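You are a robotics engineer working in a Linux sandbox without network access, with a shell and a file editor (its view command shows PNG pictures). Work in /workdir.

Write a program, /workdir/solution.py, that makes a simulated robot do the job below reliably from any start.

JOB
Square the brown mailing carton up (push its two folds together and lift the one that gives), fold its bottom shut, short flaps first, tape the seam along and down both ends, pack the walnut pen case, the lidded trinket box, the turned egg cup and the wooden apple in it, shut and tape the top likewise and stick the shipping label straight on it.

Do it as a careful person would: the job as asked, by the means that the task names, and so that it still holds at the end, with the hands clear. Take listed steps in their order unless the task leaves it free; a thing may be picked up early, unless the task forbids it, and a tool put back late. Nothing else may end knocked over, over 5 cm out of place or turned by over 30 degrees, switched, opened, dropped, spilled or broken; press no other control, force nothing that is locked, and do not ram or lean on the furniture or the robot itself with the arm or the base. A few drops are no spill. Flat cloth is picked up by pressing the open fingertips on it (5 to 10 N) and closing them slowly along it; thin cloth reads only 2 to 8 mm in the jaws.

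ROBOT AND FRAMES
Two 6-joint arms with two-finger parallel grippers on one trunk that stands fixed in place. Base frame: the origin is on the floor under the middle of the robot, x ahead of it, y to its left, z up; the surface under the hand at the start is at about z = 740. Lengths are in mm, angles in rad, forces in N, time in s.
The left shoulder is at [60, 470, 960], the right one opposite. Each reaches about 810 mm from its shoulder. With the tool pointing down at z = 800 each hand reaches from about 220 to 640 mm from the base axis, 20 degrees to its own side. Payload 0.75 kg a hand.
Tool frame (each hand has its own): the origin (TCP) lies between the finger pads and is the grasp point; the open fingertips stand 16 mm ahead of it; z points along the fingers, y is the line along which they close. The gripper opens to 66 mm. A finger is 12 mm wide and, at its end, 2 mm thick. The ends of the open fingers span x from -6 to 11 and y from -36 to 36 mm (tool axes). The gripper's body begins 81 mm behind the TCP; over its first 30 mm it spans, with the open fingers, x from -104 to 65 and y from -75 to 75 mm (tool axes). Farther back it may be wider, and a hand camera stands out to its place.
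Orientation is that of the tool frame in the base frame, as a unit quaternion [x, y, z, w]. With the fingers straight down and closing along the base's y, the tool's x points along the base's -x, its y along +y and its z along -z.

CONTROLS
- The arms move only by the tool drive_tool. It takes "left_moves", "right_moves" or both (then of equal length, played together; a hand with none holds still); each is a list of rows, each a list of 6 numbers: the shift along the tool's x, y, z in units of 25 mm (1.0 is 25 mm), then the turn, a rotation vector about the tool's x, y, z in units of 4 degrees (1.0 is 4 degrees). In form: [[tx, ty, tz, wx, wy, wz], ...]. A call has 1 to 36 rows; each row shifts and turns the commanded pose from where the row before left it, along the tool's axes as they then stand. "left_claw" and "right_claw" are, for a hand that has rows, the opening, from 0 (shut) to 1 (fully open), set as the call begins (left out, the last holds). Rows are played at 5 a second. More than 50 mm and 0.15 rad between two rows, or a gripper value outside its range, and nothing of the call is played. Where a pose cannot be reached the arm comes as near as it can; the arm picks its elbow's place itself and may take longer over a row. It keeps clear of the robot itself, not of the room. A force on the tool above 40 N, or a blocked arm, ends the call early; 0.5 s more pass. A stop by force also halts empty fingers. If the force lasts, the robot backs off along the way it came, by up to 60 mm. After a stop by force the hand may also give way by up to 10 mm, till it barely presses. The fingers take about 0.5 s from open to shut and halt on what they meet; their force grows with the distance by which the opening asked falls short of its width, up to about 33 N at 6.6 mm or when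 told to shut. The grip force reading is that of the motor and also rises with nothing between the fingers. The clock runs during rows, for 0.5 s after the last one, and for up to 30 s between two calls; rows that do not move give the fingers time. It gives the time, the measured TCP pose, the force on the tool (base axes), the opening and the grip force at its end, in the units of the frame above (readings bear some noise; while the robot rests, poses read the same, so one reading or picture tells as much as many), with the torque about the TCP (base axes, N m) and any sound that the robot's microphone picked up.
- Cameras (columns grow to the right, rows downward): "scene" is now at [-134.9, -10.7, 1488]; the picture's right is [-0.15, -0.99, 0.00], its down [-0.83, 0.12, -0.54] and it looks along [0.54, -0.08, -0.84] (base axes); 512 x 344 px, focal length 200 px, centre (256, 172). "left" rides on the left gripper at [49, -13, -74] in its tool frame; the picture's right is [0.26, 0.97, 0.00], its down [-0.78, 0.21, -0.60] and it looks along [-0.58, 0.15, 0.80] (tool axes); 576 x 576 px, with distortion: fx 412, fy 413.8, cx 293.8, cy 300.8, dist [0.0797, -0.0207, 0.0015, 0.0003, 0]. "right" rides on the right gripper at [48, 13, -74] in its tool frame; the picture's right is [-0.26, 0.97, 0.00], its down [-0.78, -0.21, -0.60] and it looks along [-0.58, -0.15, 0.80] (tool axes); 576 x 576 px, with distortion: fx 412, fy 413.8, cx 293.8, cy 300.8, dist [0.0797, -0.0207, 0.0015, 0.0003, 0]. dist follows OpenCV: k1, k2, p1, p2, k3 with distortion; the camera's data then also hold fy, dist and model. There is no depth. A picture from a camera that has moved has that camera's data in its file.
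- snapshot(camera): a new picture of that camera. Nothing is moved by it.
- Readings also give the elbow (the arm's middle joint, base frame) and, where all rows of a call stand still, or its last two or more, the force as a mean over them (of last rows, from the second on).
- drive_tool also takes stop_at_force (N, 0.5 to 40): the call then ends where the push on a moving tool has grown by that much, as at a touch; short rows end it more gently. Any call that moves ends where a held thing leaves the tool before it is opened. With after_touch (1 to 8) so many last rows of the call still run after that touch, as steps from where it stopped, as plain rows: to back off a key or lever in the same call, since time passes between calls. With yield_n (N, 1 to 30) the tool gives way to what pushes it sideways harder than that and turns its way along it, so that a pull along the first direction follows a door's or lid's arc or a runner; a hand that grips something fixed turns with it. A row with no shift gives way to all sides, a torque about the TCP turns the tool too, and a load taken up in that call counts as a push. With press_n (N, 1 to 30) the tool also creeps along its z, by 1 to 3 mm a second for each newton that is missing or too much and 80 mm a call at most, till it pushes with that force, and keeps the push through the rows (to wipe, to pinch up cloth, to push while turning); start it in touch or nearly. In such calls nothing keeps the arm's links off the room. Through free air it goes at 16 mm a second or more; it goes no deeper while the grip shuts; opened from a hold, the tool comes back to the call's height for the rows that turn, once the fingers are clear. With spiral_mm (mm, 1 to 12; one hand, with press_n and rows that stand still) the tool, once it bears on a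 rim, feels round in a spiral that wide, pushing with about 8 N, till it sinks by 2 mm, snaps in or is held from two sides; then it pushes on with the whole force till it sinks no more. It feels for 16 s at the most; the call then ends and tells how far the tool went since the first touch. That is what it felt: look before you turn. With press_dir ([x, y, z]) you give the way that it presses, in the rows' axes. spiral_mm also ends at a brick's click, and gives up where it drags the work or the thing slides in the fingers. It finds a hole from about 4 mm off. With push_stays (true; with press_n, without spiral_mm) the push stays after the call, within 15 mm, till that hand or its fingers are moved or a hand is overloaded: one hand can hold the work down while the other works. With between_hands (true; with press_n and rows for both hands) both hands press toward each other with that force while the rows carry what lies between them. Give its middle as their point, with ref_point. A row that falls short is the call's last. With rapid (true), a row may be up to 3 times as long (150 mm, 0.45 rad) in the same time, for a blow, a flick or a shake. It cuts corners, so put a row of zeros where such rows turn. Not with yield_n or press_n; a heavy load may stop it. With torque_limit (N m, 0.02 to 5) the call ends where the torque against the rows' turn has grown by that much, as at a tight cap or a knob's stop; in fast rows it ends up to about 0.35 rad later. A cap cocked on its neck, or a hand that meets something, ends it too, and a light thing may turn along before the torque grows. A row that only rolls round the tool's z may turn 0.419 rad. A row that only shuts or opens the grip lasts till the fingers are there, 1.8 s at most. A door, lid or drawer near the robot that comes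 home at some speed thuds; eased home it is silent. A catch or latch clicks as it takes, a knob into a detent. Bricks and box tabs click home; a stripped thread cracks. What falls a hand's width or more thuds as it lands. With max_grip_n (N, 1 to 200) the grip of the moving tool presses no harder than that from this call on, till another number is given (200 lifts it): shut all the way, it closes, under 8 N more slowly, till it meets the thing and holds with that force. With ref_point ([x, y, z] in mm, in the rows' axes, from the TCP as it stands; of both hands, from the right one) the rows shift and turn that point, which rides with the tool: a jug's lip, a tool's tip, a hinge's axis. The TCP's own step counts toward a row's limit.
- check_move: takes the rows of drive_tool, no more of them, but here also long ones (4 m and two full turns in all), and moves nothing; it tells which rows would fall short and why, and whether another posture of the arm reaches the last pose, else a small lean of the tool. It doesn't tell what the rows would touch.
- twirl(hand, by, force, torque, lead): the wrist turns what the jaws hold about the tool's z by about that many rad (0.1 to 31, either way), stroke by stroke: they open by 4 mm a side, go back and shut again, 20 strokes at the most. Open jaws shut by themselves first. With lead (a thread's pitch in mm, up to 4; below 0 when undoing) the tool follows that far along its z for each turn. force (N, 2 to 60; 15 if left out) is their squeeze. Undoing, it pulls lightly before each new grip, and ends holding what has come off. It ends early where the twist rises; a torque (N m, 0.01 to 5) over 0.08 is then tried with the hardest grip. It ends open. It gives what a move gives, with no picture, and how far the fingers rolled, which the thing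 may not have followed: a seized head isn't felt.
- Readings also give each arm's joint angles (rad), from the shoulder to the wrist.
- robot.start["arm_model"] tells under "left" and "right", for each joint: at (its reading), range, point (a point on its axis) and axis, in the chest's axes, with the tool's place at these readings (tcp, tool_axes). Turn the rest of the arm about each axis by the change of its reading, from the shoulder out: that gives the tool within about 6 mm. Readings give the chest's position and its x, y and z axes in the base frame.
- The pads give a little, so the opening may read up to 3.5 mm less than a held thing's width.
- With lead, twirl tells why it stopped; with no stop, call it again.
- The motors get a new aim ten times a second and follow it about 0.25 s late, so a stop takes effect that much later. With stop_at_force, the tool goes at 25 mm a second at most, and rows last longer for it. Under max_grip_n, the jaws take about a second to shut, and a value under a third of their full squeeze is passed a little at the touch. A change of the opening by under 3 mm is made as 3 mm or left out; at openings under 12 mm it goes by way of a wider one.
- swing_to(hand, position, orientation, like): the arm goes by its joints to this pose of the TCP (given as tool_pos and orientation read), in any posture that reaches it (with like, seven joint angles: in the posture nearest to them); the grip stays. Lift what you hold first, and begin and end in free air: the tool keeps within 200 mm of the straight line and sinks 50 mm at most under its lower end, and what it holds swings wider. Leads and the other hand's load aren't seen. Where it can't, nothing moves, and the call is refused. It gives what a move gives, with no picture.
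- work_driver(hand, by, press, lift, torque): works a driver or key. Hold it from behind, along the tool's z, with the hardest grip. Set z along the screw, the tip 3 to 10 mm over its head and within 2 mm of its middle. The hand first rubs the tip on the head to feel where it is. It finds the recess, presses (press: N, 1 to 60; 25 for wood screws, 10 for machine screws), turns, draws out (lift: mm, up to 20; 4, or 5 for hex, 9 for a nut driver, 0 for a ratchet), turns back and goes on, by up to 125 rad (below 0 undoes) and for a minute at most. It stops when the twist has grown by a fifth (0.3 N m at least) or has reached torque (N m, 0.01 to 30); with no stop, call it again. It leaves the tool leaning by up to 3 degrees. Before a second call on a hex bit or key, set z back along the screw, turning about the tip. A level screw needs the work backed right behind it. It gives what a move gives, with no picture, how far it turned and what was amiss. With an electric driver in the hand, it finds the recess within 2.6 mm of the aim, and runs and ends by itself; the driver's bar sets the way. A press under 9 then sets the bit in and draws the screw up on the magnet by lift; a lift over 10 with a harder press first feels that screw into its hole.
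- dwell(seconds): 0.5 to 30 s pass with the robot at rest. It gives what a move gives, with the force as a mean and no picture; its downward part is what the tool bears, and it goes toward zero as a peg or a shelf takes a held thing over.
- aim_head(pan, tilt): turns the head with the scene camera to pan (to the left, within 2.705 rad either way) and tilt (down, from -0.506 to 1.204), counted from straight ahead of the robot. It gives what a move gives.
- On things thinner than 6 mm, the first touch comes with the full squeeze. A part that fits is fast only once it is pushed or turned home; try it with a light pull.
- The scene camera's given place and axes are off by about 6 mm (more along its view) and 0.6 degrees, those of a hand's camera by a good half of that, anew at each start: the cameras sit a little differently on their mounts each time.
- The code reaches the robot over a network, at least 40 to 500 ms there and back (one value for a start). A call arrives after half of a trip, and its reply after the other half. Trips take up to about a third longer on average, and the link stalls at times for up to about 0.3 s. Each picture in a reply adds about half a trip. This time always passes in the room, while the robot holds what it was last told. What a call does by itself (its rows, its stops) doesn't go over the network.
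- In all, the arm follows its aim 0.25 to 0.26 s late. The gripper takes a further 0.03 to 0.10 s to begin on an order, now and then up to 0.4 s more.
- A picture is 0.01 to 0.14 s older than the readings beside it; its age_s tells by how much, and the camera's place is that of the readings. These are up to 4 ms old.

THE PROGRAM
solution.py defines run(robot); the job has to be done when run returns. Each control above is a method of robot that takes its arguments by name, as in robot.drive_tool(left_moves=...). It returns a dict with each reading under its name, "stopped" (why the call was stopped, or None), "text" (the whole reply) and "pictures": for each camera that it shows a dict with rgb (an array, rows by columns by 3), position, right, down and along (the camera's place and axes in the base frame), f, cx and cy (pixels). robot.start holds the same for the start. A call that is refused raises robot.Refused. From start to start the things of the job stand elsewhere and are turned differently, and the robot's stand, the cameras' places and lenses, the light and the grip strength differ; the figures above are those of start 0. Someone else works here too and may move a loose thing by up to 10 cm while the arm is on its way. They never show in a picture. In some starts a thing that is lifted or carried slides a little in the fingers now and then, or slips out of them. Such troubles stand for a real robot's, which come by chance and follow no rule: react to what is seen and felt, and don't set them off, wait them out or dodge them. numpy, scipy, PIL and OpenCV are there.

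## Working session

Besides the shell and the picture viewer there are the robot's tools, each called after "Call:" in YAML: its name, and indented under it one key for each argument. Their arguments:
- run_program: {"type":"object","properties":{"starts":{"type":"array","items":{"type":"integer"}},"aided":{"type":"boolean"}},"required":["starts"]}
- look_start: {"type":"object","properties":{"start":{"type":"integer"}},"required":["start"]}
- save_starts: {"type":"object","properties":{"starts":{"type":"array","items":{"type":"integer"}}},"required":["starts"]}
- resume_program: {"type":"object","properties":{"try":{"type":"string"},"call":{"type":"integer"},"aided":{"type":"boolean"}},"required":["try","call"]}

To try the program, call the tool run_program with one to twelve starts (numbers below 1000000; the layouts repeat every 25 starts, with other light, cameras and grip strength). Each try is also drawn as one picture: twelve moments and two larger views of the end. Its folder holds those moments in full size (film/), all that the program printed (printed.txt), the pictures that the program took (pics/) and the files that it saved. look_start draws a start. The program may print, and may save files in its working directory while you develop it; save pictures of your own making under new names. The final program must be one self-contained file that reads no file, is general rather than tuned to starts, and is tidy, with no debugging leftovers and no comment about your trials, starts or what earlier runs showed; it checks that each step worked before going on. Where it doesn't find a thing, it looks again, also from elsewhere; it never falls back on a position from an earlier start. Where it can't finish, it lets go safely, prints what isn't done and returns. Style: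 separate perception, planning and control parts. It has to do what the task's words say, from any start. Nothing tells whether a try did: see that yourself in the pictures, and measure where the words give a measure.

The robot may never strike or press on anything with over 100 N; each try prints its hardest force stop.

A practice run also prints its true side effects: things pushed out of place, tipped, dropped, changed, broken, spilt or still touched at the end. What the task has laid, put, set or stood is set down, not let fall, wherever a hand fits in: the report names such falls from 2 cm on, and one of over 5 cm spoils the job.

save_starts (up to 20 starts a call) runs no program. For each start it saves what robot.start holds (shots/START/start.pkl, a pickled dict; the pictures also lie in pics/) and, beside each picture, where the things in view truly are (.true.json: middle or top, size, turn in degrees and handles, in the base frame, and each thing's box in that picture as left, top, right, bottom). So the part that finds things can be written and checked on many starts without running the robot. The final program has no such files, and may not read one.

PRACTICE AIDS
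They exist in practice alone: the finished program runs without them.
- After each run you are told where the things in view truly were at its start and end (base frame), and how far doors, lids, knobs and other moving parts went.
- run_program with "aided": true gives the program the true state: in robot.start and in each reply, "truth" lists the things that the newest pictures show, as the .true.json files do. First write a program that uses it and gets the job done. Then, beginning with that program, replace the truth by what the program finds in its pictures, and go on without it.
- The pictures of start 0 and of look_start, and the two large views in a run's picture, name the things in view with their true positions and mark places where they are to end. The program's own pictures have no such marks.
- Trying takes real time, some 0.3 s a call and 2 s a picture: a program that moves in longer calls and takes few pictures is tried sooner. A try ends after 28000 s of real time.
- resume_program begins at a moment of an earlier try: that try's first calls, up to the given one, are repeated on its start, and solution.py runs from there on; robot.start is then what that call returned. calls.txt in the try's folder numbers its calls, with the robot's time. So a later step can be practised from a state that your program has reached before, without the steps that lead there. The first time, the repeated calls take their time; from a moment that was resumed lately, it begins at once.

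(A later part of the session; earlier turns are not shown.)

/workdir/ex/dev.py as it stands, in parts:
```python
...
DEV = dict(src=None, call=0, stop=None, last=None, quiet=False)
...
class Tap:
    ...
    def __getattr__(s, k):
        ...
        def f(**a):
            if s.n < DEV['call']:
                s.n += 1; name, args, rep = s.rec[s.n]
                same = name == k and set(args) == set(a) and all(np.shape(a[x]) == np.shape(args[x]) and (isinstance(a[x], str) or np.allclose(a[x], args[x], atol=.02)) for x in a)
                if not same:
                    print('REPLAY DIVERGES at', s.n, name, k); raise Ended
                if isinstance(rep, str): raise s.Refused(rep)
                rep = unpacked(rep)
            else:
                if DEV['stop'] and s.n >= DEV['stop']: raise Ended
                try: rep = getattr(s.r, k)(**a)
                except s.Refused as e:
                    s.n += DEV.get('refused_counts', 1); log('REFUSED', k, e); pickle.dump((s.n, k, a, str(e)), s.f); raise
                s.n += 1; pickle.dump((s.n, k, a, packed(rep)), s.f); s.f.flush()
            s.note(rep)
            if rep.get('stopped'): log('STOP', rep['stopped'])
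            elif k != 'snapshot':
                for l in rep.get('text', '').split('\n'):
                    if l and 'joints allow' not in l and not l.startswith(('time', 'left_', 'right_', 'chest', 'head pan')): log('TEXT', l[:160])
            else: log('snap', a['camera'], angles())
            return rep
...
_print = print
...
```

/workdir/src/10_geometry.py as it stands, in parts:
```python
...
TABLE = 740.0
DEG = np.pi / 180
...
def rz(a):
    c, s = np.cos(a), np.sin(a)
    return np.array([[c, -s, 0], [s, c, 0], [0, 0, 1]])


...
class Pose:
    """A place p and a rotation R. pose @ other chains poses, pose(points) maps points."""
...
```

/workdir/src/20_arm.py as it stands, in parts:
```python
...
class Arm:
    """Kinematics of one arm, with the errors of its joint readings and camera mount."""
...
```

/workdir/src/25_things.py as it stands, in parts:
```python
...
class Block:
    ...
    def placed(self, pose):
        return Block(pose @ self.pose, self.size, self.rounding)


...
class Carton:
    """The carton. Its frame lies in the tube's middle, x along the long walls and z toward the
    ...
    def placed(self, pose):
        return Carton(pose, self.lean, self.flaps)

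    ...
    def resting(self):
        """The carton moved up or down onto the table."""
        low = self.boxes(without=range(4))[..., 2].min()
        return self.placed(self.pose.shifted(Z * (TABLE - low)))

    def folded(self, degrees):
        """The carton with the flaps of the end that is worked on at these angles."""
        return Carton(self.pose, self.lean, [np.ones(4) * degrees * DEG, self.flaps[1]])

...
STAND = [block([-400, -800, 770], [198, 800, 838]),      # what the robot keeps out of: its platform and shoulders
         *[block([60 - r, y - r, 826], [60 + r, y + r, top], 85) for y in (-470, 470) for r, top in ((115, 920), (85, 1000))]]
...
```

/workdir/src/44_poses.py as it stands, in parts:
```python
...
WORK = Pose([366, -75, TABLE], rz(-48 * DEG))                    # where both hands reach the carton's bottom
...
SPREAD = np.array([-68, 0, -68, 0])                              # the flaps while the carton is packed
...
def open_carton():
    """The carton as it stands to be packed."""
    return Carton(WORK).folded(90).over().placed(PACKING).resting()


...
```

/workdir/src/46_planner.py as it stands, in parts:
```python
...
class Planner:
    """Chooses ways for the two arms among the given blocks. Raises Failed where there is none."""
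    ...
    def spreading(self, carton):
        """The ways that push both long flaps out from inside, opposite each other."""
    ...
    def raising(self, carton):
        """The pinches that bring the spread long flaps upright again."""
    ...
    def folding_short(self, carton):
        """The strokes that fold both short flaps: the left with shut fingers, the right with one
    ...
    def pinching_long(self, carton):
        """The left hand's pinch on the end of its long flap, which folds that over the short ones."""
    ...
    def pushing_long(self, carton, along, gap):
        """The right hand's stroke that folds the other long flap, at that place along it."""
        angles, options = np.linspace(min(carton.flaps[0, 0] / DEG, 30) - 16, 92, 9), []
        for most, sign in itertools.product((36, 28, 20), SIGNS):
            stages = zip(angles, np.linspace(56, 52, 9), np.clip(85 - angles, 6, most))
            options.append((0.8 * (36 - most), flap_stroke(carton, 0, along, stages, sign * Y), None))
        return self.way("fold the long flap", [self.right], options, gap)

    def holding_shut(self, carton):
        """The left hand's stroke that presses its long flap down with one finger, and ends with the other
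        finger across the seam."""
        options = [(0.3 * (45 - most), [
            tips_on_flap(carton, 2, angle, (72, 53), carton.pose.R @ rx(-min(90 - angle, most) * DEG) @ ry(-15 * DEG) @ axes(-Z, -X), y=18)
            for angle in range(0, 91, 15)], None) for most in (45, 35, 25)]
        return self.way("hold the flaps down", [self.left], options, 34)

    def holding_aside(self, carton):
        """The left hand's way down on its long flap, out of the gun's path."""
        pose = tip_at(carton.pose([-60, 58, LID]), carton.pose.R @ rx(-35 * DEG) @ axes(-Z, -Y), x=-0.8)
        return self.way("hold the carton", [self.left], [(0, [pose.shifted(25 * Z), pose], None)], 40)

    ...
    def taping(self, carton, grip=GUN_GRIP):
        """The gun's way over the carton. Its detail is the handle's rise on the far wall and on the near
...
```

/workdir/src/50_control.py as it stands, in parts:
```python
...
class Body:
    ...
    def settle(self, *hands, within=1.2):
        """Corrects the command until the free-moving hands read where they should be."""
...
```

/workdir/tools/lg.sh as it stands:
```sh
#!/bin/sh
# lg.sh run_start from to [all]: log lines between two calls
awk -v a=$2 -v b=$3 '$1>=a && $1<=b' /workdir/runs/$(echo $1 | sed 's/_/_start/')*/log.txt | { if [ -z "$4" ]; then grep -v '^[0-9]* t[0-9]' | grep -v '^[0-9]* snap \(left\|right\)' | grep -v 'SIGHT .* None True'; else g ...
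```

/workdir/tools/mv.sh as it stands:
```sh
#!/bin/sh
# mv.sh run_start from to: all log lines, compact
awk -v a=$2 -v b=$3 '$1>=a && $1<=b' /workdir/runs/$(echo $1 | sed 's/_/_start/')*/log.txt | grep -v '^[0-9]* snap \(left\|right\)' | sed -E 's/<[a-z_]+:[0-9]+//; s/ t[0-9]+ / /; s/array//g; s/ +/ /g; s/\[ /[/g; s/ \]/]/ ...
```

```bash
cd /workdir && tools/mv.sh 073_9 515 545 | cut -c1-200; echo ....; tools/lg.sh 073_9 700 750
```

```text
516 TRACK fetch:2327 [373 -92 792] yaw -48 lean 90 [-69 0 -64 0] err [0 -0 0] spread 0 yaw -0 0s
517 snap scene 
517 SIGHT pen case None False [635 -122] 61 0s
517 SIGHT trinket box None True [283 -591] -75 err [2 1] 0 age 0 0s
517 SIGHT egg cup None True [284 -512] 30 err [2 2] 0 age 0 0s
517 SIGHT apple None True [364 -517] 75 err [4 -2] 0 age 0 0s
518 snap scene 
518 SIGHT pen case None False [635 -122] 61 0s
519 begin:1993| r [497 -129 999] lag [1 1 5] F [-3 -4 0] gap 65
520 settle:1914| r [498 -128 1003] lag [-0 0 0] F [2 2 -2] gap 65
521 SIGHT pen case right True [637 -122] 60 err [0 0] 0 age 0 0s
521 MOVING None 0s
521 WAY take the tape gun room 18 cost 3 right
521 MOVING [('right', 16, ([637, -122]), 30), ('right', 13, ([480, -290]), 30)] 0s
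523 begin:1993| r [606 -174 848] lag [1 0 6] F [1 0 2] gap 57
524 settle:1914| r [606 -174 849] lag [0 0 5] F [2 2 -1] gap 57
525 settle:1914| r [607 -174 854] lag [0 0 1] F [2 1 -2] gap 57
526 SIGHT pen case right True [637 -122] 61 err [0 0] 0 age 0 0s
526 WAY take the tape gun room 18 cost 3 right
526 MOVING [('right', 15, ([637, -122]), 30), ('right', 13, ([480, -290]), 30)] 0s
527 begin:1993| r [608 -173 858] lag [-0 -1 -3] F [-2 -2 0] gap 57
528 settle:1914| r [609 -175 855] lag [-0 1 -0] F [-2 -2 1] gap 57
529 move_item:2179| r [621 -148 801] lag [1 0 1] F [-5 -2 1] gap 57
530 settle:1914| r [623 -146 802] lag [-0 -1 1] F [-5 -2 2] gap 57
531 settle:1914| r [621 -148 800] lag [1 0 2] F [7 3 -2] gap 57
532 settle:1914| r [622 -149 801] lag [0 1 1] F [6 2 -2] gap 57
533 settle:1914| r [625 -147 806] lag [-2 -0 -3] F [1 1 -2] gap 57
534 move_item:2181| r [642 -128 780] lag [-8 -0 -16] F [-9 -5 13] gap 58
535 settle:1914| r [643 -127 780] lag [-9 -0 -16] F [3 0 18] gap 57
536 settle:1914| r [642 -127 780] lag [-8 -0 -16] F [2 0 20] gap 57
537 settle:1914| r [642 -127 780] lag [-8 -0 -16] F [8 2 28] gap 57
538 settle:1914| r [640 -126 779] lag [-6 -2 -15] F [10 3 34] gap 57
539 STOP stopped in row 1 (right hand): the force on the tool passed its limit at 46 N (the readings are from after the stop); the commanded pose is now the measured one
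539 claw:1919| r [636 -124 782] lag [0 0 0] F [-6 -3 0] gap 40
539 PRINT Trouble with the step 'pack the pen case': a move was stopped (stopped in row 1 (right hand): the force on the tool passed its limit at 46 N (the readings are from after the stop);
539 at attempt:2903 > <lambda>:2831 > pack:2352 > fetch:2332 > move_item:2183 > grip_on:2147 > claw:1919 > follow:1831
539 PRINT failed at call 539
540 TEXT stops so far: 1, the hardest at 46 N
540 release:2250| r [635 -121 781] lag [1 -3 0] F [6 3 0] gap 40
541 TEXT stops so far: 1, the hardest at 46 N
541 claw:1919| r [635 -121 781] lag [1 -3 0] F [6 3 -2] gap 40
542 TEXT stops so far: 1, the hardest at 46 N
542 release:2257| r [618 -148 859] lag [2 -2 -0] F [7 4 -2] gap 40
543 TEXT stops so far: 1, the hardest at 46 N
543 park:2012| r [306 -471 1179] lag [7 1 4] F [2 0 1] gap 40
544 TEXT stops so far: 1, the hardest at 46 N
544 claw:1919| r [305 -471 1179] lag [7 0 4] F [3 -1 2] gap 66
545 TEXT stops so far: 1, the hardest at 46 N
....
700 TEXT stops so far: 1, the hardest at 46 N
701 TEXT stops so far: 1, the hardest at 46 N
702 TEXT stops so far: 1, the hardest at 46 N
703 TEXT stops so far: 1, the hardest at 46 N
704 TEXT stops so far: 1, the hardest at 46 N
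705 TEXT stops so far: 1, the hardest at 46 N
706 TEXT stops so far: 1, the hardest at 46 N
707 TEXT stops so far: 1, the hardest at 46 N
708 TEXT stops so far: 1, the hardest at 46 N
709 TEXT stops so far: 1, the hardest at 46 N
710 snap scene 
712 TRACK raise_flaps:2532<attempt:2903 [372.2 -91.6 792.2] yaw -47.8 lean 90.0 [-10. 0. -12. 0.] err [-0.3 -0.6 0.2] spread 0.0 yaw -0.1 1.8s
712 STEP 14 fold the top shut t1278
713 snap scene 
715 TRACK fold_flaps:2540<attempt:2903 [372.3 -91.6 792.2] yaw -47.8 lean 90.0 [-10. 0. -12. 0.] err [-0.2 -0.7 0.2] spread 0.0 yaw -0.1 1.8s
715 WAY fold the near short flap room 22 cost 10 left
715 WAY fold the far short flap room 10 cost 0 right
716 TEXT stops so far: 1, the hardest at 46 N
717 TEXT stops so far: 1, the hardest at 46 N
718 TEXT stops so far: 1, the hardest at 46 N
719 TEXT stops so far: 1, the hardest at 46 N
720 TEXT stops so far: 1, the hardest at 46 N
721 TEXT stops so far: 1, the hardest at 46 N
722 TEXT stops so far: 1, the hardest at 46 N
723 TEXT stops so far: 1, the hardest at 46 N
724 TEXT stops so far: 1, the hardest at 46 N
725 TEXT stops so far: 1, the hardest at 46 N
726 TEXT stops so far: 1, the hardest at 46 N
727 TEXT stops so far: 1, the hardest at 46 N
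728 TEXT stops so far: 1, the hardest at 46 N
729 TEXT stops so far: 1, the hardest at 46 N
730 TEXT stops so far: 1, the hardest at 46 N
731 TEXT stops so far: 1, the hardest at 46 N
732 TEXT stops so far: 1, the hardest at 46 N
733 TEXT stops so far: 1, the hardest at 46 N
734 TEXT stops so far: 1, the hardest at 46 N
735 TEXT stops so far: 1, the hardest at 46 N
736 TEXT stops so far: 1, the hardest at 46 N
737 TEXT stops so far: 1, the hardest at 46 N
738 TEXT stops so far: 1, the hardest at 46 N
739 TEXT stops so far: 1, the hardest at 46 N
740 TEXT stops so far: 1, the hardest at 46 N
741 TEXT stops so far: 1, the hardest at 46 N
742 TEXT stops so far: 1, the hardest at 46 N
743 TEXT stops so far: 1, the hardest at 46 N
744 TEXT stops so far: 1, the hardest at 46 N
745 TEXT stops so far: 1, the hardest at 46 N
746 TEXT stops so far: 1, the hardest at 46 N
747 TEXT stops so far: 1, the hardest at 46 N
748 snap scene btf=-12 bw=90 fbf=90 ftf=-12 lbf=90 ltf=88 rbf=90 rtf=104 rw=90
748 TRACK fold_flaps:2550<attempt:2903 [366.8 -84.7 792.2] yaw -48.1 lean 90.0 [-10. 98. -12. 98.] err [-0.8 0.2 0.2] spread 0.6 yaw 0.6 0.1s
748 WAY pinch the long flap there is no room or reach to pinch the long flap
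748 PRINT Trouble with the step 'fold the top shut': there is no room or reach to pinch the long flap.
748 at attempt:2903 > <lambda>:2833 > fold_flaps:2550 > pinching_long:1455 > way:1338
748 PRINT failed at call 748
749 TEXT stops so far: 1, the hardest at 46 N
750 TEXT stops so far: 1, the hardest at 46 N
```

```bash
cd /workdir && tools/lg.sh 073_8 560 600;  cat tools/tp.py; cat tools/snaps.py; tools/lg.sh 073_8 895 913 "snap\|TRACK"; tools/lg.sh 073_8 1035 1052 "snap\|TRACK"
```

```text
565 STEP 10 pack the trinket box t1070
567 snap scene 
569 TRACK fetch:2327<pack:2352 [382.3 -90.6 792.2] yaw -48.7 lean 90.0 [-67. 0. -65. 0.] err [-2.7 2.9 0.2] spread 0.0 yaw -0.4 0.2s
570 snap scene 
570 MOVING [('right', 16, ([ 337.7, -602.6]), 20), ('right', 12, ([414.6, -62.3]), 20)] 0.1s
572 SIGHT trinket box right True [ 339.1 -606.4] 90 err [ 6.2 -1.7] 0.0 age 0 0.0s
572 MOVING [('right', 12, ([ 339.1, -606.4]), 20), ('right', 12, ([414.6, -62.3]), 20)] 0.1s
581 PRINT Trouble with the step 'pack the trinket box': the fingers missed the trinket box.
581 at attempt:2903 > <lambda>:2831 > pack:2352 > fetch:2329 > move_item:2183 > grip_on:2149
581 PRINT failed at call 581
589 snap scene btf=-67
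591 TRACK fetch:2327<pack:2352 [382.4 -90.7 792.2] yaw -48.7 lean 90.0 [-67. 0. -65. 0.] err [-2.7 2.8 0.2] spread 0.0 yaw -0.4 0.3s
592 snap scene btf=-67
592 MOVING [('right', 33, ([ 394.2, -639.9]), 20), ('right', 12, ([414.7, -62.4]), 20)] 0.1s
594 SIGHT trinket box right True [ 394.1 -637.5] 90 err [ 6.4 -0.6] 0.0 age 0 0.0s
594 MOVING [('right', 32, ([ 394.1, -637.5]), 20), ('right', 12, ([414.7, -62.4]), 20)] 0.1s
"""tp.py run_start.. : one line per taping run: sounds by stage"""
import sys,re,glob
for r in sys.argv[1:]:
    L=open('/workdir/runs/%s/log.txt'%r.replace('_','_start')).read().split('\n'); out=None; snd=''; last=None
    for l in L:
        n=l.split(' ')[0]
        if 'WAY tape the seam' in l and out is None: out=''; cost=l.split('cost ')[-1].split()[0]; n0=n
        if out is None: continue
        if 'heard' in l: snd=l.split('heard: ')[1].replace('rip','r').replace('snap','S').replace(', ','')
        m=re.search(r' (roll|shift):\d+<(\w+):',l)
        if m:
            if m[2]!=last: out+=' %s@%s '%(m[2][0]+m[2].split('_')[-2][:4] if '_' in m[2] else m[2],n); last=m[2]
            out+=(snd if len(snd)==1 else '(%s)'%snd) if snd else '.'; snd=''
        if 'lay_gun' in l or 'PRINT Tr' in l:
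            print(r,'c'+cost,out,l.split(':')[-1][:40] if 'PRINT' in l else ''); out=None; last=None
"""snaps.py scale cols run:call ... -> tmp/m.png"""
import sys
A=sys.argv[1:]
exec(open('/workdir/tools/rp.py').read())
ims=[];C={}
for a in A[2:]:
    r,n=a.split(':'); R=C.setdefault(r,None) or records(r); C[r]=R
    name,a,rep=R[int(n)]
    im=unpacked(rep)['pictures'][a['camera']]['rgb'][...,::-1]
    if a['camera']=='scene': im=cv2.resize(im[40:232,160:352],(576,576))
    im=np.ascontiguousarray((255*(im/255.)**.8).astype(np.uint8)); cv2.putText(im,r+':'+n,(4,24),0,.8,(255,255,255),2); ims.append(im)
out(ims,int(A[1]),float(A[0]))
895 snap scene bw=88 rbf=90 rtf=90 rw=92
896 snap left bw=88
905 snap scene 
906 snap left 
907 snap right 
907 TRACK check_tape:2764<tape:2889 [375.1 -98.9 792.2] yaw -46.4 lean 90.0 [90. 90. 90. 90.] err [-2.9 2.7 0.2] spread 0.0 yaw 0.9 0.2s
909 snap left btf=90 bw=88 ftf=90 ltf=90 lw=92 rtf=90 rw=92
912 snap right btf=90 bw=88 ftf=90 ltf=90 lw=92 rtf=90 rw=92
1044 snap scene 
1045 snap left 
1046 snap right 
1046 TRACK check_tape:2764<tape:2889 [375.4 -98.6 792.2] yaw -46.3 lean 90.0 [90. 90. 90. 90.] err [-3.6 3.1 0.2] spread 0.0 yaw 0.0 0.2s
1048 snap left btf=90 bw=88 ftf=90 ltf=90 lw=92 rtf=90 rw=92
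1051 snap right btf=90 bw=88 ftf=90 ltf=90 lw=92 rtf=90 rw=92
```

```bash
cd /workdir && sed -i "s/and 'joints allow' not in l and/and 'joints allow' not in l and 'stops so far' not in l and/" ex/dev.py && sed -i 's/(roll|shift)/(roll|ease)/' tools/tp.py && sed -i "s/| grep -v '^\[0-9\]\* t\[0-9\]' |/| grep -v '^[0-9]* t[0-9]' | grep -v 'stops so far' |/; s/then grep -v '^\[0-9\]\* t\[0-9\]' |/then grep -v 'stops so far' | grep -v '^[0-9]* t[0-9]' |/" tools/lg.sh && sed -i "s/| grep -v '^\[0-9\]\* snap/| grep -v 'stops so far' | grep -v '^[0-9]* snap/" tools/mv.sh && python3 tools/tp.py 073_7 073_8 073_9 073_10; grep -h "snap \(left\|right\)" runs/073_start10/log.txt | awk '$1>385 && $1<398 || $1>830 && $1<843' | cut -c1-20; python3 tools/snaps.py 0.7 2 73_8:909 73_8:912 73_8:1048 73_8:1051
```

```text
073_8 c0  ufar@380 ...r...r ofar@388 r......rr aalon@402 ..rrrrrr onear@410 ....rr dnear@416 ...r.S 
073_8 c35  ufar@836 ...r...r ofar@844 .......rr aalon@859 ..r.rrrr onear@867 ......... dnear@876 ........S 
073_8 c35  ufar@971 ...r...r ofar@979 ........r aalon@993 ...rrrrr onear@1001 ......... dnear@1010 ...........S 
073_9 c0  ufar@351 ....r..r ofar@359 r......r. aalon@373 r.rrrrrr onear@381 ....rr dnear@387 ..r...S 
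073_10 c0  ufar@322 ...r..r. ofar@330 r......rr aalon@344 ..rr.rrr onear@352 ....r..r dnear@360 ..r..S 
073_10 c35  ufar@766 ....r..r ofar@774 r......r. aalon@787 r.rrr.rr onear@795 .....r dnear@801 .....S 
388 snap left lbf=90
389 snap right lbf=9
392 snap left bbf=90
396 snap right bbf=9
831 snap left 
832 snap right 
834 snap left btf=90
839 snap right btf=9
```

View /workdir/tmp/m.png

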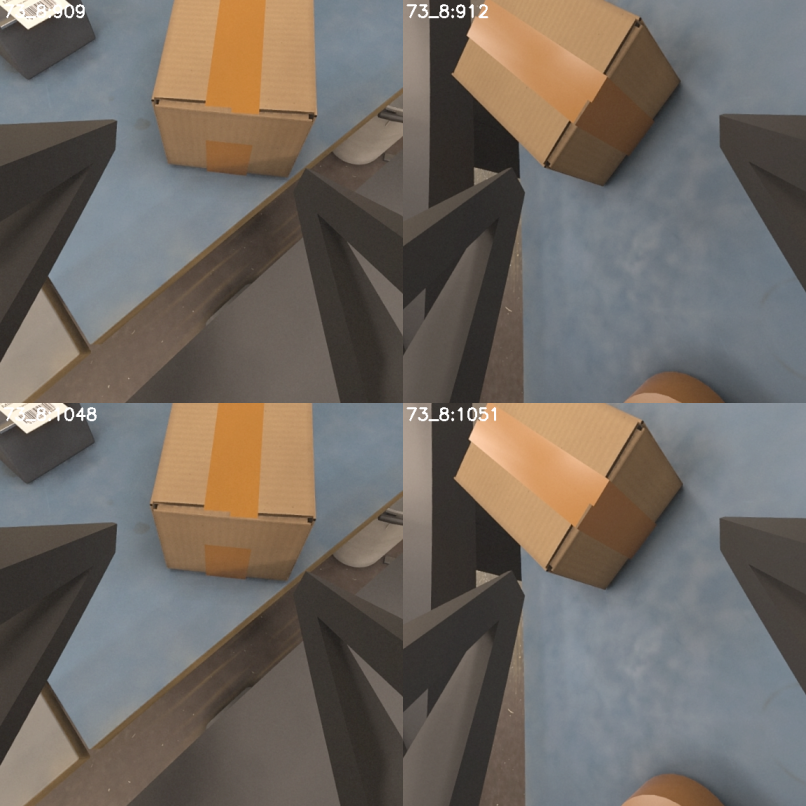

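```bash
cd /workdir && cat tools/roll.py; python3 tools/roll.py 073_8 866 886; python3 tools/roll.py 073_10 794 808; python3 tools/roll.py 073_8 409 423;  python3 tools/snaps.py 0.6 3 73_10:834 73_10:392 73_10:839
```

```text
"""roll.py run_start from to : roller in the carton frame"""
import sys,re,numpy as np
r,a,b=sys.argv[1],int(sys.argv[2]),int(sys.argv[3]); C=None; snd=''
V=lambda s:np.array([float(x) for x in s.split()])
for l in open('/workdir/runs/%s/log.txt'%r.replace('_','_start')):
    n=int(l.split(' ')[0])
    m=re.search(r'TRACK __init__.*? \[(.*?)\] yaw (\S+)',l)
    if m and n<=a+200 and (C is None or n<=b):
        y=np.radians(float(m[2])); C=V(m[1]),np.array([[np.cos(y),np.sin(y),0],[-np.sin(y),np.cos(y),0],[0,0,1]])
    if not a<=n<=b: continue
    if 'heard' in l: snd=l.split('heard: ')[1].strip()
    m=re.search(r't\d+ \w+:\d+<(\w+):\d+ \| r \[(.*?)\] lag \[(.*?)\] F \[(.*?)\] push \[(.*?)\] gap (\S+)',l)
    if m and C:
        f=lambda v:'%4.0f %3.0f %3.0f'%tuple(v)
        print(n,m[1][:9].ljust(9),f(C[1]@(V(m[2])-C[0])),'|lag',f(C[1]@V(m[3])),'|F',f(C[1]@V(m[4])),'|P',f(C[1]@V(m[5])),'g',m[6],snd); snd=''
866 along_sea  -94   1  60 |lag   -2  -1   4 |F    3  -3   1 |P   -1   6  -9 g 21.8 rip
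867 over_near -106   1  60 |lag    0  -1   4 |F    1  -1   0 |P   -1   5  -6 g 21.8 
868 over_near -119  -1  51 |lag    6   1  12 |F    3  -3  -3 |P   -1   4  -6 g 21.8 
869 over_near -122   3  39 |lag   -2  -3   1 |F    3  -3  -2 |P    0   4   0 g 21.8 
870 over_near -124   4  38 |lag    1  -4  -1 |F   -0   1  -3 |P   -0   2   1 g 21.8 
871 over_near -117  -1  34 |lag   -3   0   2 |F   -5   2  -5 |P    3   0   1 g 22.1 
872 over_near -108   3  34 |lag  -13  -3   2 |F   -4   3  -6 |P    5   0   1 g 23.1 
873 over_near -106   0  51 |lag  -16  -0  -2 |F   -1   1  -7 |P    5  -2   2 g 23.5 
874 over_near -105   1  54 |lag  -18  -1   1 |F   -2   1  -7 |P    6  -2   2 g 23.4 
875 over_near -102   2  56 |lag  -20  -2  -2 |F   -6   3  -6 |P    8  -2   2 g 23.9 
876 down_near -102   1  55 |lag  -22  -1  -2 |F    0  -3  -3 |P    8  -3   2 g 23.9 
877 down_near -101   1  45 |lag  -23  -1  -0 |F    0  -3  -4 |P    8  -4   1 g 24.1 
878 down_near -101   2  44 |lag  -24  -2  -5 |F   -3  -0  -3 |P    8  -5   1 g 24.1 
879 down_near -101   0  35 |lag  -23  -0  -1 |F   -2  -1  -3 |P    8  -5  -0 g 24.1 
880 down_near -109  -3  29 |lag  -15   3   6 |F   -3   4  -6 |P    4  -5  -0 g 24.1 
881 down_near -106  -1  32 |lag  -18   1  -1 |F   -3   3  -6 |P    4  -4   1 g 24.1 
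882 down_near -105  -1  25 |lag  -19   1   2 |F   -3   3  -6 |P    3  -3   1 g 24.1 
883 down_near -104   1  23 |lag  -20  -1   0 |F   -3   3  -6 |P    3  -3   2 g 24.1 
884 down_near -105  -1  16 |lag  -19   1   3 |F   -4   3  -7 |P    3  -4   2 g 24.1 snap
885 lay       -170  -1  10 |lag   -0   1   4 |F    3  -3  -3 |P    0   0   0 g 23.8 
886 tape      -229   2 251 |lag   -0  -0   6 |F    0   0  -7 |P    0   0   0 g 23.8 
794 along_sea  -94  -0  62 |lag   -1   0   2 |F    2  -2   4 |P   -1   1  -9 g 21.8 rip
795 over_near -107  -0  62 |lag    2   0   1 |F    1  -1   2 |P   -1   1  -6 g 21.8 
796 over_near -121  -4  48 |lag    9   4  15 |F    3  -3  -4 |P   -1   1  -6 g 21.8 
797 over_near -124   0  37 |lag   -1  -0   3 |F    2  -2  -2 |P    0   1   0 g 21.8 
798 over_near -122   2  38 |lag   -1  -2  -2 |F    0   0  -3 |P   -0   1   1 g 21.8 
799 over_near -118  -1  33 |lag   -2   1   3 |F   -5   2  -6 |P    2   0   1 g 21.8 
800 over_near -113   1  34 |lag   -5  -1  -1 |F   -5   1  -3 |P    5   0   2 g 22.4 rip
801 down_near -113   1  33 |lag   -7  -1  -1 |F   -1  -4  -3 |P    5  -0   1 g 22.4 
802 down_near -112   1  27 |lag   -7  -1  -2 |F   -2  -2  -1 |P    5  -1   1 g 22.4 
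803 down_near -112   1  17 |lag   -7  -1  -0 |F   -1  -2  -2 |P    5  -2   1 g 22.4 
804 down_near -113   1  11 |lag   -7  -1  -0 |F   -2  -1  -2 |P    5  -2   1 g 22.4 
805 down_near -112  -2   9 |lag   -8   2   4 |F   -5   3  -8 |P    4  -3   1 g 22.4 
806 down_near -112  -1  11 |lag   -8   1   1 |F   -5   3  -8 |P    4  -2   2 g 22.4 snap
807 lay       -170  -0  10 |lag   -0   0   4 |F    0   0  -7 |P    0   0   0 g 22.4 
808 tape      -230   2 252 |lag    1  -0   5 |F   -0   1  -7 |P    0   0   0 g 22.4 
409 along_sea  -94   2  58 |lag   -3  -2   6 |F    3  -3   3 |P   -3  11  -8 g 21.8 rip
410 over_near -106   2  57 |lag   -1  -2   6 |F    3  -3  -1 |P   -4  10  -6 g 21.8 
411 over_near -121  -2  46 |lag    7   2  18 |F    4  -3  -4 |P   -4   9  -6 g 21.8 
412 over_near -118   6  34 |lag   -6  -6   6 |F    2  -3  -4 |P   -0   9   0 g 21.8 
413 over_near -118   3  38 |lag   -5  -3  -1 |F   -2   1  -3 |P   -1   6   2 g 21.8 
414 over_near -116   2  38 |lag   -5  -1  -2 |F   -8   4  -7 |P    2   4   2 g 22.4 rip
415 over_near -111   2  39 |lag   -8  -1   3 |F   -9   2  -6 |P    5   3   2 g 23.0 rip
416 down_near -110   1  42 |lag   -9  -1   2 |F  -10   4  -6 |P    5   2   2 g 23.3 
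417 down_near -109   1  42 |lag   -9  -1  -2 |F   -5  -1  -3 |P    5   2   3 g 23.3 
418 down_near -108   1  38 |lag  -10  -1  -6 |F   -6   1  -2 |P    5   1   2 g 23.5 
419 down_near -108  -1  29 |lag  -11   1   0 |F   -4  -2  -2 |P    5   1   1 g 23.5 rip
420 down_near -100   3  31 |lag  -19  -3   1 |F   -5   3  -5 |P    3   2   1 g 23.5 
421 down_near -101  -1  23 |lag  -18   1   1 |F   -7   4  -6 |P    4   0   2 g 23.7 snap
422 lay       -164  -3  10 |lag   -7   3   4 |F    2  -3  -6 |P    0   0   0 g 23.7 
423 tape      -227  -2 242 |lag   -2   1  12 |F    0   0  -7 |P    0   0   0 g 23.7 
```

View /workdir/tmp/m.png

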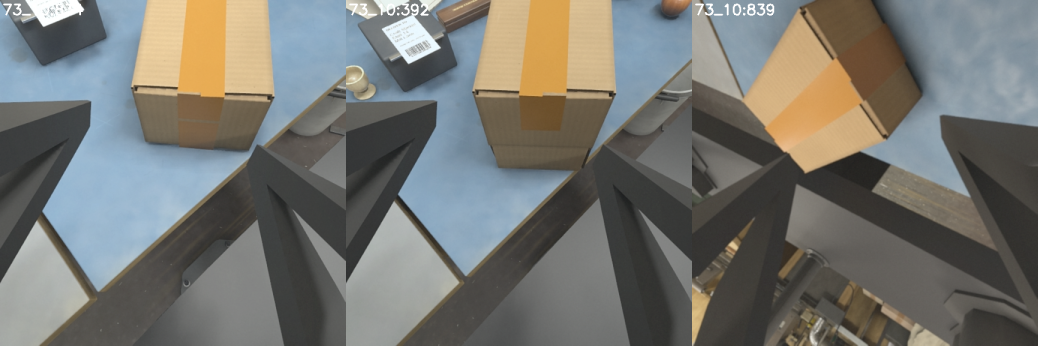

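```bash
cd /workdir && tools/mv.sh 073_9 546 575 | cut -c1-150 | head -48; tools/mv.sh 073_7 68 90 | cut -c1-150 | grep -v settle; tools/mv.sh 073_7 128 150 | cut -c1-170| grep -v settle
```

```text
547 snap scene btf=-69 rtf=0
549 TRACK fetch:2327 [373 -92 792] yaw -48 lean 90 [-69 0 -64 0] err [0 -0 0] spread 0 yaw -0 0s
550 snap scene btf=-69 rtf=0
550 SIGHT pen case None False [637 -122] 61 0s
550 SIGHT trinket box None True [283 -591] -75 err [2 1] 0 age 0 0s
550 SIGHT egg cup None True [283 -512] 30 err [2 2] 0 age 0 0s
550 SIGHT apple None True [364 -517] 75 err [4 -2] 0 age 0 0s
551 snap scene btf=-69 rtf=0
551 SIGHT pen case None False [637 -122] 61 0s
552 begin:1993| r [499 -128 996] lag [1 0 7] F [-3 -3 0] gap 66
553 settle:1914| r [501 -128 1002] lag [-0 -0 1] F [2 2 0] gap 66
554 SIGHT pen case right True [605 -150] 59 err [-0 0] -1 age 0 0s
554 MOVING None 0s
554 WAY take the tape gun room 18 cost 3 right
554 MOVING [('right', 24, ([605, -150]), 20), ('right', 18, ([520, -260]), 20)] 0s
555 begin:1993| r [584 -182 857] lag [3 2 8] F [-6 -3 0] gap 58
556 settle:1914| r [586 -179 863] lag [1 -1 3] F [1 1 -2] gap 58
557 settle:1914| r [586 -180 865] lag [1 0 1] F [7 2 -1] gap 58
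558 SIGHT pen case right True [605 -152] 60 err [-0 -1] -0 age 0 0s
558 WAY take the tape gun room 18 cost 3 right
558 MOVING [('right', 26, ([605, -152]), 20), ('right', 18, ([520, -260]), 20)] 0s
559 begin:1993| r [586 -183 865] lag [1 0 1] F [2 1 -2] gap 58
560 move_item:2179| r [595 -166 803] lag [3 1 6] F [-5 -3 2] gap 58
561 settle:1914| r [598 -164 809] lag [-0 -0 1] F [-6 -2 0] gap 58
562 settle:1914| r [597 -164 810] lag [0 -1 -0] F [2 1 -3] gap 58
563 settle:1914| r [598 -164 810] lag [0 -0 -0] F [6 3 -1] gap 58
564 move_item:2181| r [604 -154 764] lag [1 2 3] F [-5 -3 2] gap 58
565 settle:1914| r [606 -151 767] lag [-0 -0 0] F [-6 -4 1] gap 58
566 claw:1919| r [606 -150 767] lag [-0 -1 0] F [-4 -2 1] gap 39
567 move_item:2184| r [606 -151 808] lag [-0 -0 4] F [0 0 -4] gap 39
568 begin:1993| r [513 -262 817] lag [1 0 3] F [4 3 -2] gap 39
569 settle:1914| r [514 -262 821] lag [0 0 0] F [4 2 -3] gap 39
570 put_down:2191| r [520 -261 801] lag [0 1 1] F [-3 -1 0] gap 39
571 settle:1914| r [520 -259 801] lag [-0 -0 1] F [-4 -2 -1] gap 39
572 settle:1914| r [521 -260 801] lag [-0 0 1] F [0 0 -4] gap 39
573 settle:1914| r [518 -260 802] lag [2 1 0] F [4 2 -4] gap 39
574 settle:1914| r [521 -260 803] lag [-0 0 -0] F [-4 -2 0] gap 39
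575 put_down:2193| r [520 -260 767] lag [0 0 0] F [0 -1 6] gap 39
68 put_down:2193| r [422 -726 768] lag [1 -1 -0] F [-1 0 1] gap 39
69 claw:1919| r [422 -725 767] lag [0 -1 0] F [-1 1 1] gap 48
70 put_down:2195| r [424 -728 831] lag [-1 1 0] F [1 -1 -2] gap 48
70 WAY take the tape gun room 16 cost 0 right
70 MOVING [('right', 27, ([396, -87]), 0), ('right', 18, ([580, -500]), 0)] 0s
71 begin:1993| r [396 -91 872] lag [-3 3 -0] F [-2 -2 0] gap 66
73 SIGHT apple right True [397 -85] 0 err [1 0] 0 age 0 0s
73 WAY take the tape gun room 16 cost 0 right
73 MOVING [('right', 25, ([397, -85]), 0), ('right', 18, ([580, -500]), 0)] 0s
74 begin:1993| r [395 -86 873] lag [-1 0 -1] F [-4 -4 0] gap 66
75 move_item:2179| r [393 -86 812] lag [1 0 -0] F [1 1 1] gap 66
77 move_item:2181| r [395 -86 767] lag [-1 1 -0] F [0 1 2] gap 66
82 claw:1919| r [394 -84 766] lag [-0 -1 0] F [0 -1 1] gap 0
82 PRINT Trouble with the step 'make room': the fingers missed the apple.
82 at attempt:2903 > make_room:2853 > clear:2309 > <genexpr>:2309 > put_aside:2291 > <genexpr>:2291 > move_item:2183 > grip_on:2149
82 PRINT failed at call 82
83 release:2250| r [394 -84 766] lag [-0 -1 0] F [-1 0 1] gap 0
84 claw:1919| r [394 -84 766] lag [-0 -1 0] F [0 -1 1] gap 0
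85 release:2257| r [393 -85 853] lag [0 0 -1] F [0 0 -2] gap 0
86 park:2012| r [312 -471 1182] lag [0 0 1] F [2 -1 2] gap 0
87 claw:1919| r [310 -471 1182] lag [2 0 1] F [3 -1 1] gap 65
90 snap scene bbf=0 bw=178
130 move_item:2181| r [374 22 766] lag [1 1 2] F [-1 -2 2] gap 66
135 claw:1919| r [374 24 768] lag [1 0 0] F [-4 -6 2] gap 50
136 move_item:2184| r [375 23 811] lag [0 0 3] F [0 2 -3] gap 50
137 STOP stopped in row 14 (right hand): the held thing left the tool; the commanded pose is now the measured one
137 begin:1993| r [506 -159 876] lag [0 0 0] F [0 -1 0] gap 0
137 PRINT Trouble with the step 'make room': a move was stopped (stopped in row 14 (right hand): the held thing left the tool; the commanded pose is now the measured one)
137 at attempt:2903 > make_room:2853 > clear:2309 > <genexpr>:2309 > put_aside:2291 > <genexpr>:2291 > move_item:2185 > put_down:2190 > begin:1993 > go:1988 > travel:1846
137 PRINT failed at call 137
138 release:2250| r [506 -159 876] lag [-0 -0 -0] F [2 2 -1] gap 0
139 claw:1919| r [506 -159 877] lag [-0 -0 -1] F [2 2 -1] gap 0
140 release:2257| r [505 -159 973] lag [0 0 -11] F [-2 -2 -1] gap 0
141 park:2012| r [310 -474 1185] lag [2 3 -2] F [3 -1 2] gap 0
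142 claw:1919| r [309 -473 1185] lag [3 3 -2] F [1 0 0] gap 65
145 snap scene bbf=0 bw=178
147 TRACK track_lean:2383 [381 -334 745] yaw -94 lean 2 [0 0 0 0] err [0 -0 -0] spread 0 yaw -0 0s
148 snap scene bbf=0 bw=178
148 SIGHT tape gun None True [464 -601] 4 err [0 2] -0 age 29 0s
148 SIGHT label None True [545 -52] 7 err [-4 -0] 0 age 0 0s
148 SIGHT trinket box None True [458 -83] -74 err [-1 -0] 0 age 0 0s
148 SIGHT apple None True [581 -501] 15 err [0 -0] 0 age 0 0s
148 SIGHT pen case None True [427 -724] 145 err [2 0] 0 age 0 0s
148 SIGHT egg cup None True [275 -96] 0 err [-1 -1] 0 age 0 0s
148 WORKPLACE ([(([375, -265]), -80), (([390, -215]), -80)], ['egg cup', 'trinket box']) 5s
148 WAY take the tape gun room 16 cost 0 right
148 WAY take the tape gun room 16 cost 0 right
148 WAY take the tape gun room 16 cost 0 right
148 MOVING [('right', 21, ([458, -83]), 0), ('right', 25, ([300, -575]), 0)] 0s
149 begin:1993| r [454 -85 871] lag [-0 0 2] F [-3 -3 1] gap 65
150 SIGHT trinket box right True [459 -82] -74 err [-0 -0] 0 age 0 0s
150 WAY take the tape gun room 16 cost 0 right
150 MOVING [('right', 21, ([459, -82]), 0), ('right', 25, ([300, -575]), 0)] 0s
```

```bash
cd /workdir
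cat > tmp/grid.py <<'E'
exec(open('/workdir/tools/rp.py').read())
DEV['quiet']=True
class T: n=0
TAP=T()
P=Planner(Arm('left'),Arm('right'),STAND)
def room(f):
    try:
        w=f(); w=w if isinstance(w,(list,tuple)) else [w]
        return '%2d/%-2d'%(min(x.room for x in w),max(x.cost for x in w))
    except Failed: return ' --- '
top=len(sys.argv)<2
for yaw in (-48,):
  for name,f in dict(short=lambda c:P.folding_short(c.folded(np.array([-11,0,-11,0]))),pinch=lambda c:P.pinching_long(c.folded(np.array([-11,98,-12,98]))),push=lambda c:P.pushing_long(c.folded(np.array([-11,88,62,88])),-55,24),
      pin=lambda c:P.pushing_long(c.folded(np.array([40,88,62,88])),68,44),hold=lambda c:P.holding_shut(c),aside=lambda c:P.holding_aside(c),tape=lambda c:P.taping(c.folded(90)),
      spread=lambda c:P.spreading(c),rais=lambda c:P.raising(c.folded(SPREAD))).items():
    _print(name,yaw)
    for y in (-55,-70,-85,-100):
        _print('  y',y,*[room(lambda:f((open_carton() if top else Carton(WORK)).placed(Pose([x,y,TABLE],rz(yaw*DEG))).resting())) for x in (350,360,370,380,390,400,410,420)])
E
python3 tmp/grid.py; grep -h "TRACK \(stand_up\|spread\|raise\|fold_fl\|__init\)" runs/073_start{8,9,10}/log.txt | sed -E 's/<[a-z_<>]+:[0-9]+//; s/ lean.*//' | awk '{printf "%s %s %s %s %s %s %s %s| ", $3,$4,$5,$6,$7,$8,$9,$10} NR%4==0{print ""}'
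```

```text
short -48
  y -55 10/10 10/10 10/10 10/10 10/10 10/10 10/10 10/5 
  y -70 10/10 10/10 10/10 10/10 10/10 10/10 10/10 10/10
  y -85 10/10 10/10 10/10 10/10 10/10 10/10 10/10 10/10
  y -100 10/10 10/10 10/10 10/10 10/10 10/10 10/10 10/10
pinch -48
  y -55  ---   ---   1/1   6/1  16/3  23/3  26/3  26/3 
  y -70  ---   ---   1/1   6/1  16/3  23/3  26/3  26/3 
  y -85  ---   ---   1/1   6/1  16/3  23/3  26/3  26/3 
  y -100  ---   ---   1/1   6/1  16/3  23/3  26/3  26/3 
push -48
  y -55 56/0  54/0  51/0  47/0  43/0  39/0  36/0  32/0 
  y -70 52/0  50/0  48/0  44/0  40/0  36/0  33/0  29/0 
  y -85 47/0  45/0  44/0  40/0  37/0  33/0  29/0  25/0 
  y -100 43/0  41/0  39/0  37/0  33/0  29/0  25/0  34/0 
pin -48
  y -55 26/0  27/0  28/0  29/0  30/0  32/0  34/0  36/0 
  y -70 23/0  23/0  24/0  26/0  27/0  29/0  31/0  33/0 
  y -85 19/0  20/0  21/0  23/0  25/0  27/0  29/0  31/0 
  y -100 56/6  58/6  19/0  21/0  23/0  25/0  27/0  30/0 
hold -48
  y -55 60/0  60/0  60/0  60/0  60/0  60/0  60/0  60/0 
  y -70 60/0  60/0  60/0  60/0  60/0  60/0  60/0  59/0 
  y -85 60/0  60/0  60/0  60/0  60/0  59/0  59/0  58/0 
  y -100 60/0  60/0  59/0  59/0  58/0  58/0  57/0  56/0 
aside -48
  y -55 58/0  57/0  57/0  56/0  55/0  53/0  45/0  36/0 
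  y -70 57/0  56/0  56/0  55/0  51/0  43/0  34/0  22/0 
  y -85 56/0  56/0  55/0  48/0  40/0  31/0  18/0   --- 
  y -100 55/0  52/0  45/0  37/0  26/0  13/0   ---   --- 
tape -48
  y -55  ---   3/28 16/34 17/34 17/34 17/34 17/34 17/34
  y -70  ---   3/28 16/34 17/34 17/34 17/34 17/34 17/34
  y -85  ---   3/28 16/34 17/34 17/34 17/34 17/34 17/34
  y -100  ---   3/28 16/34 17/34 17/34 17/34 17/34 17/34
spread -48
  y -55  4/0  16/8  13/0  19/0  25/0  28/0  16/0  18/4 
  y -70  4/0  16/8  13/0  19/0  21/0  21/4  15/4   --- 
  y -85  4/0  11/4  13/0  16/4  19/4   4/4   ---   --- 
  y -100  4/0   7/0   9/4   8/4   ---   ---   ---   --- 
rais -48
  y -55  9/4   9/4   9/4   9/4  18/4  22/4  25/4  23/4 
  y -70  9/4   9/4   9/4   9/4   9/4  19/4  23/4  16/4 
  y -85  9/4   9/4   9/4   9/4   9/4  16/4  19/4   9/4 
  y -100  3/4   9/4   9/4   9/4   9/4   9/4   9/4   9/4 
stand_up:2459 [ 414.9 -110.5 813.4] yaw -77.7 | stand_up:2474 [364.9 -73.5 861.8] yaw -47.8  | fold_flaps:2540 [365.2 -73.4 861.8] yaw -47.8  | fold_flaps:2550 [357.3 -71.8 861.8] yaw -49.2  | 
fold_flaps:2561 [346.6 -78.2 861.8] yaw -49.9  | __init__:2627 [359. -75.6 861.8] yaw -48.7  | stand_up:2459 [ 389.4 -128.3 813.4] yaw -67.2 | stand_up:2474 [383.4 -86.6 792.2] yaw -47.4  | 
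spread_flaps:2504 [383.8 -85.9 792.2] yaw -47.6  | spread_flaps:2512 [382.3 -90.6 792.2] yaw -48.6  | raise_flaps:2520 [383.5 -89.2 792.2] yaw -48.5  | raise_flaps:2532 [384. -91.1 792.2] yaw -48.1  | 
fold_flaps:2540 [384.1 -90.8 792.2] yaw -48.2  | fold_flaps:2550 [381.8 -91.2 792.2] yaw -47.6  | fold_flaps:2561 [380.3 -94.1 792.2] yaw -45.8  | __init__:2627 [375.6 -99.4 792.2] yaw -46.4  | 
__init__:2627 [375.5 -97.9 792.2] yaw -46.4  | stand_up:2459 [ 410.7 -178.1 813.4] yaw -91.4 | stand_up:2474 [361.5 -69.9 861.8] yaw -48.5  | fold_flaps:2540 [361.4 -70.1 861.8] yaw -48.5  | 
fold_flaps:2550 [346.7 -63.1 861.8] yaw -49.8  | fold_flaps:2561 [346.8 -63. 861.8] yaw -49.3  | __init__:2627 [363.1 -81.8 861.8] yaw -48.6  | stand_up:2459 [ 389.6 -129.9 813.4] yaw -68.5 | 
stand_up:2474 [378.4 -84.8 792.2] yaw -48.7  | spread_flaps:2504 [378.7 -84.7 792.2] yaw -48.6  | spread_flaps:2512 [373.8 -92.2 792.2] yaw -48.0  | raise_flaps:2520 [374.8 -91.4 792.2] yaw -48.0  | 
raise_flaps:2532 [372.2 -91.6 792.2] yaw -47.8  | fold_flaps:2540 [372.3 -91.6 792.2] yaw -47.8  | fold_flaps:2550 [366.8 -84.7 792.2] yaw -48.1  | fold_flaps:2540 [368.4 -85.6 792.2] yaw -48.4  | 
fold_flaps:2550 [366.2 -85.9 792.2] yaw -48.3  | stand_up:2459 [408.6 -88.7 813.4] yaw -74.5  | stand_up:2474 [364. -74.4 861.8] yaw -47.8  | fold_flaps:2540 [363.9 -74.4 861.8] yaw -47.7  | 
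fold_flaps:2550 [359.1 -73.7 861.8] yaw -47.7  | fold_flaps:2561 [348.2 -83.9 861.8] yaw -49.5  | __init__:2627 [362.2 -75.9 861.8] yaw -49.3  | stand_up:2459 [ 394. -130. 813.4] yaw -68.1 | 
stand_up:2474 [379.1 -85. 792.2] yaw -48.4  | spread_flaps:2504 [379.1 -84.9 792.2] yaw -48.5  | spread_flaps:2512 [376.8 -87.7 792.2] yaw -48.8  | raise_flaps:2520 [378.4 -86.1 792.2] yaw -48.3  | 
raise_flaps:2532 [378.1 -86.4 792.2] yaw -48.3  | fold_flaps:2540 [378. -86.3 792.2] yaw -48.3  | fold_flaps:2550 [374.5 -86.8 792.2] yaw -47.8  | fold_flaps:2561 [372.7 -87. 792.2] yaw -48.0  | 
__init__:2627 [377.7 -89.2 792.2] yaw -46.5  | 
```

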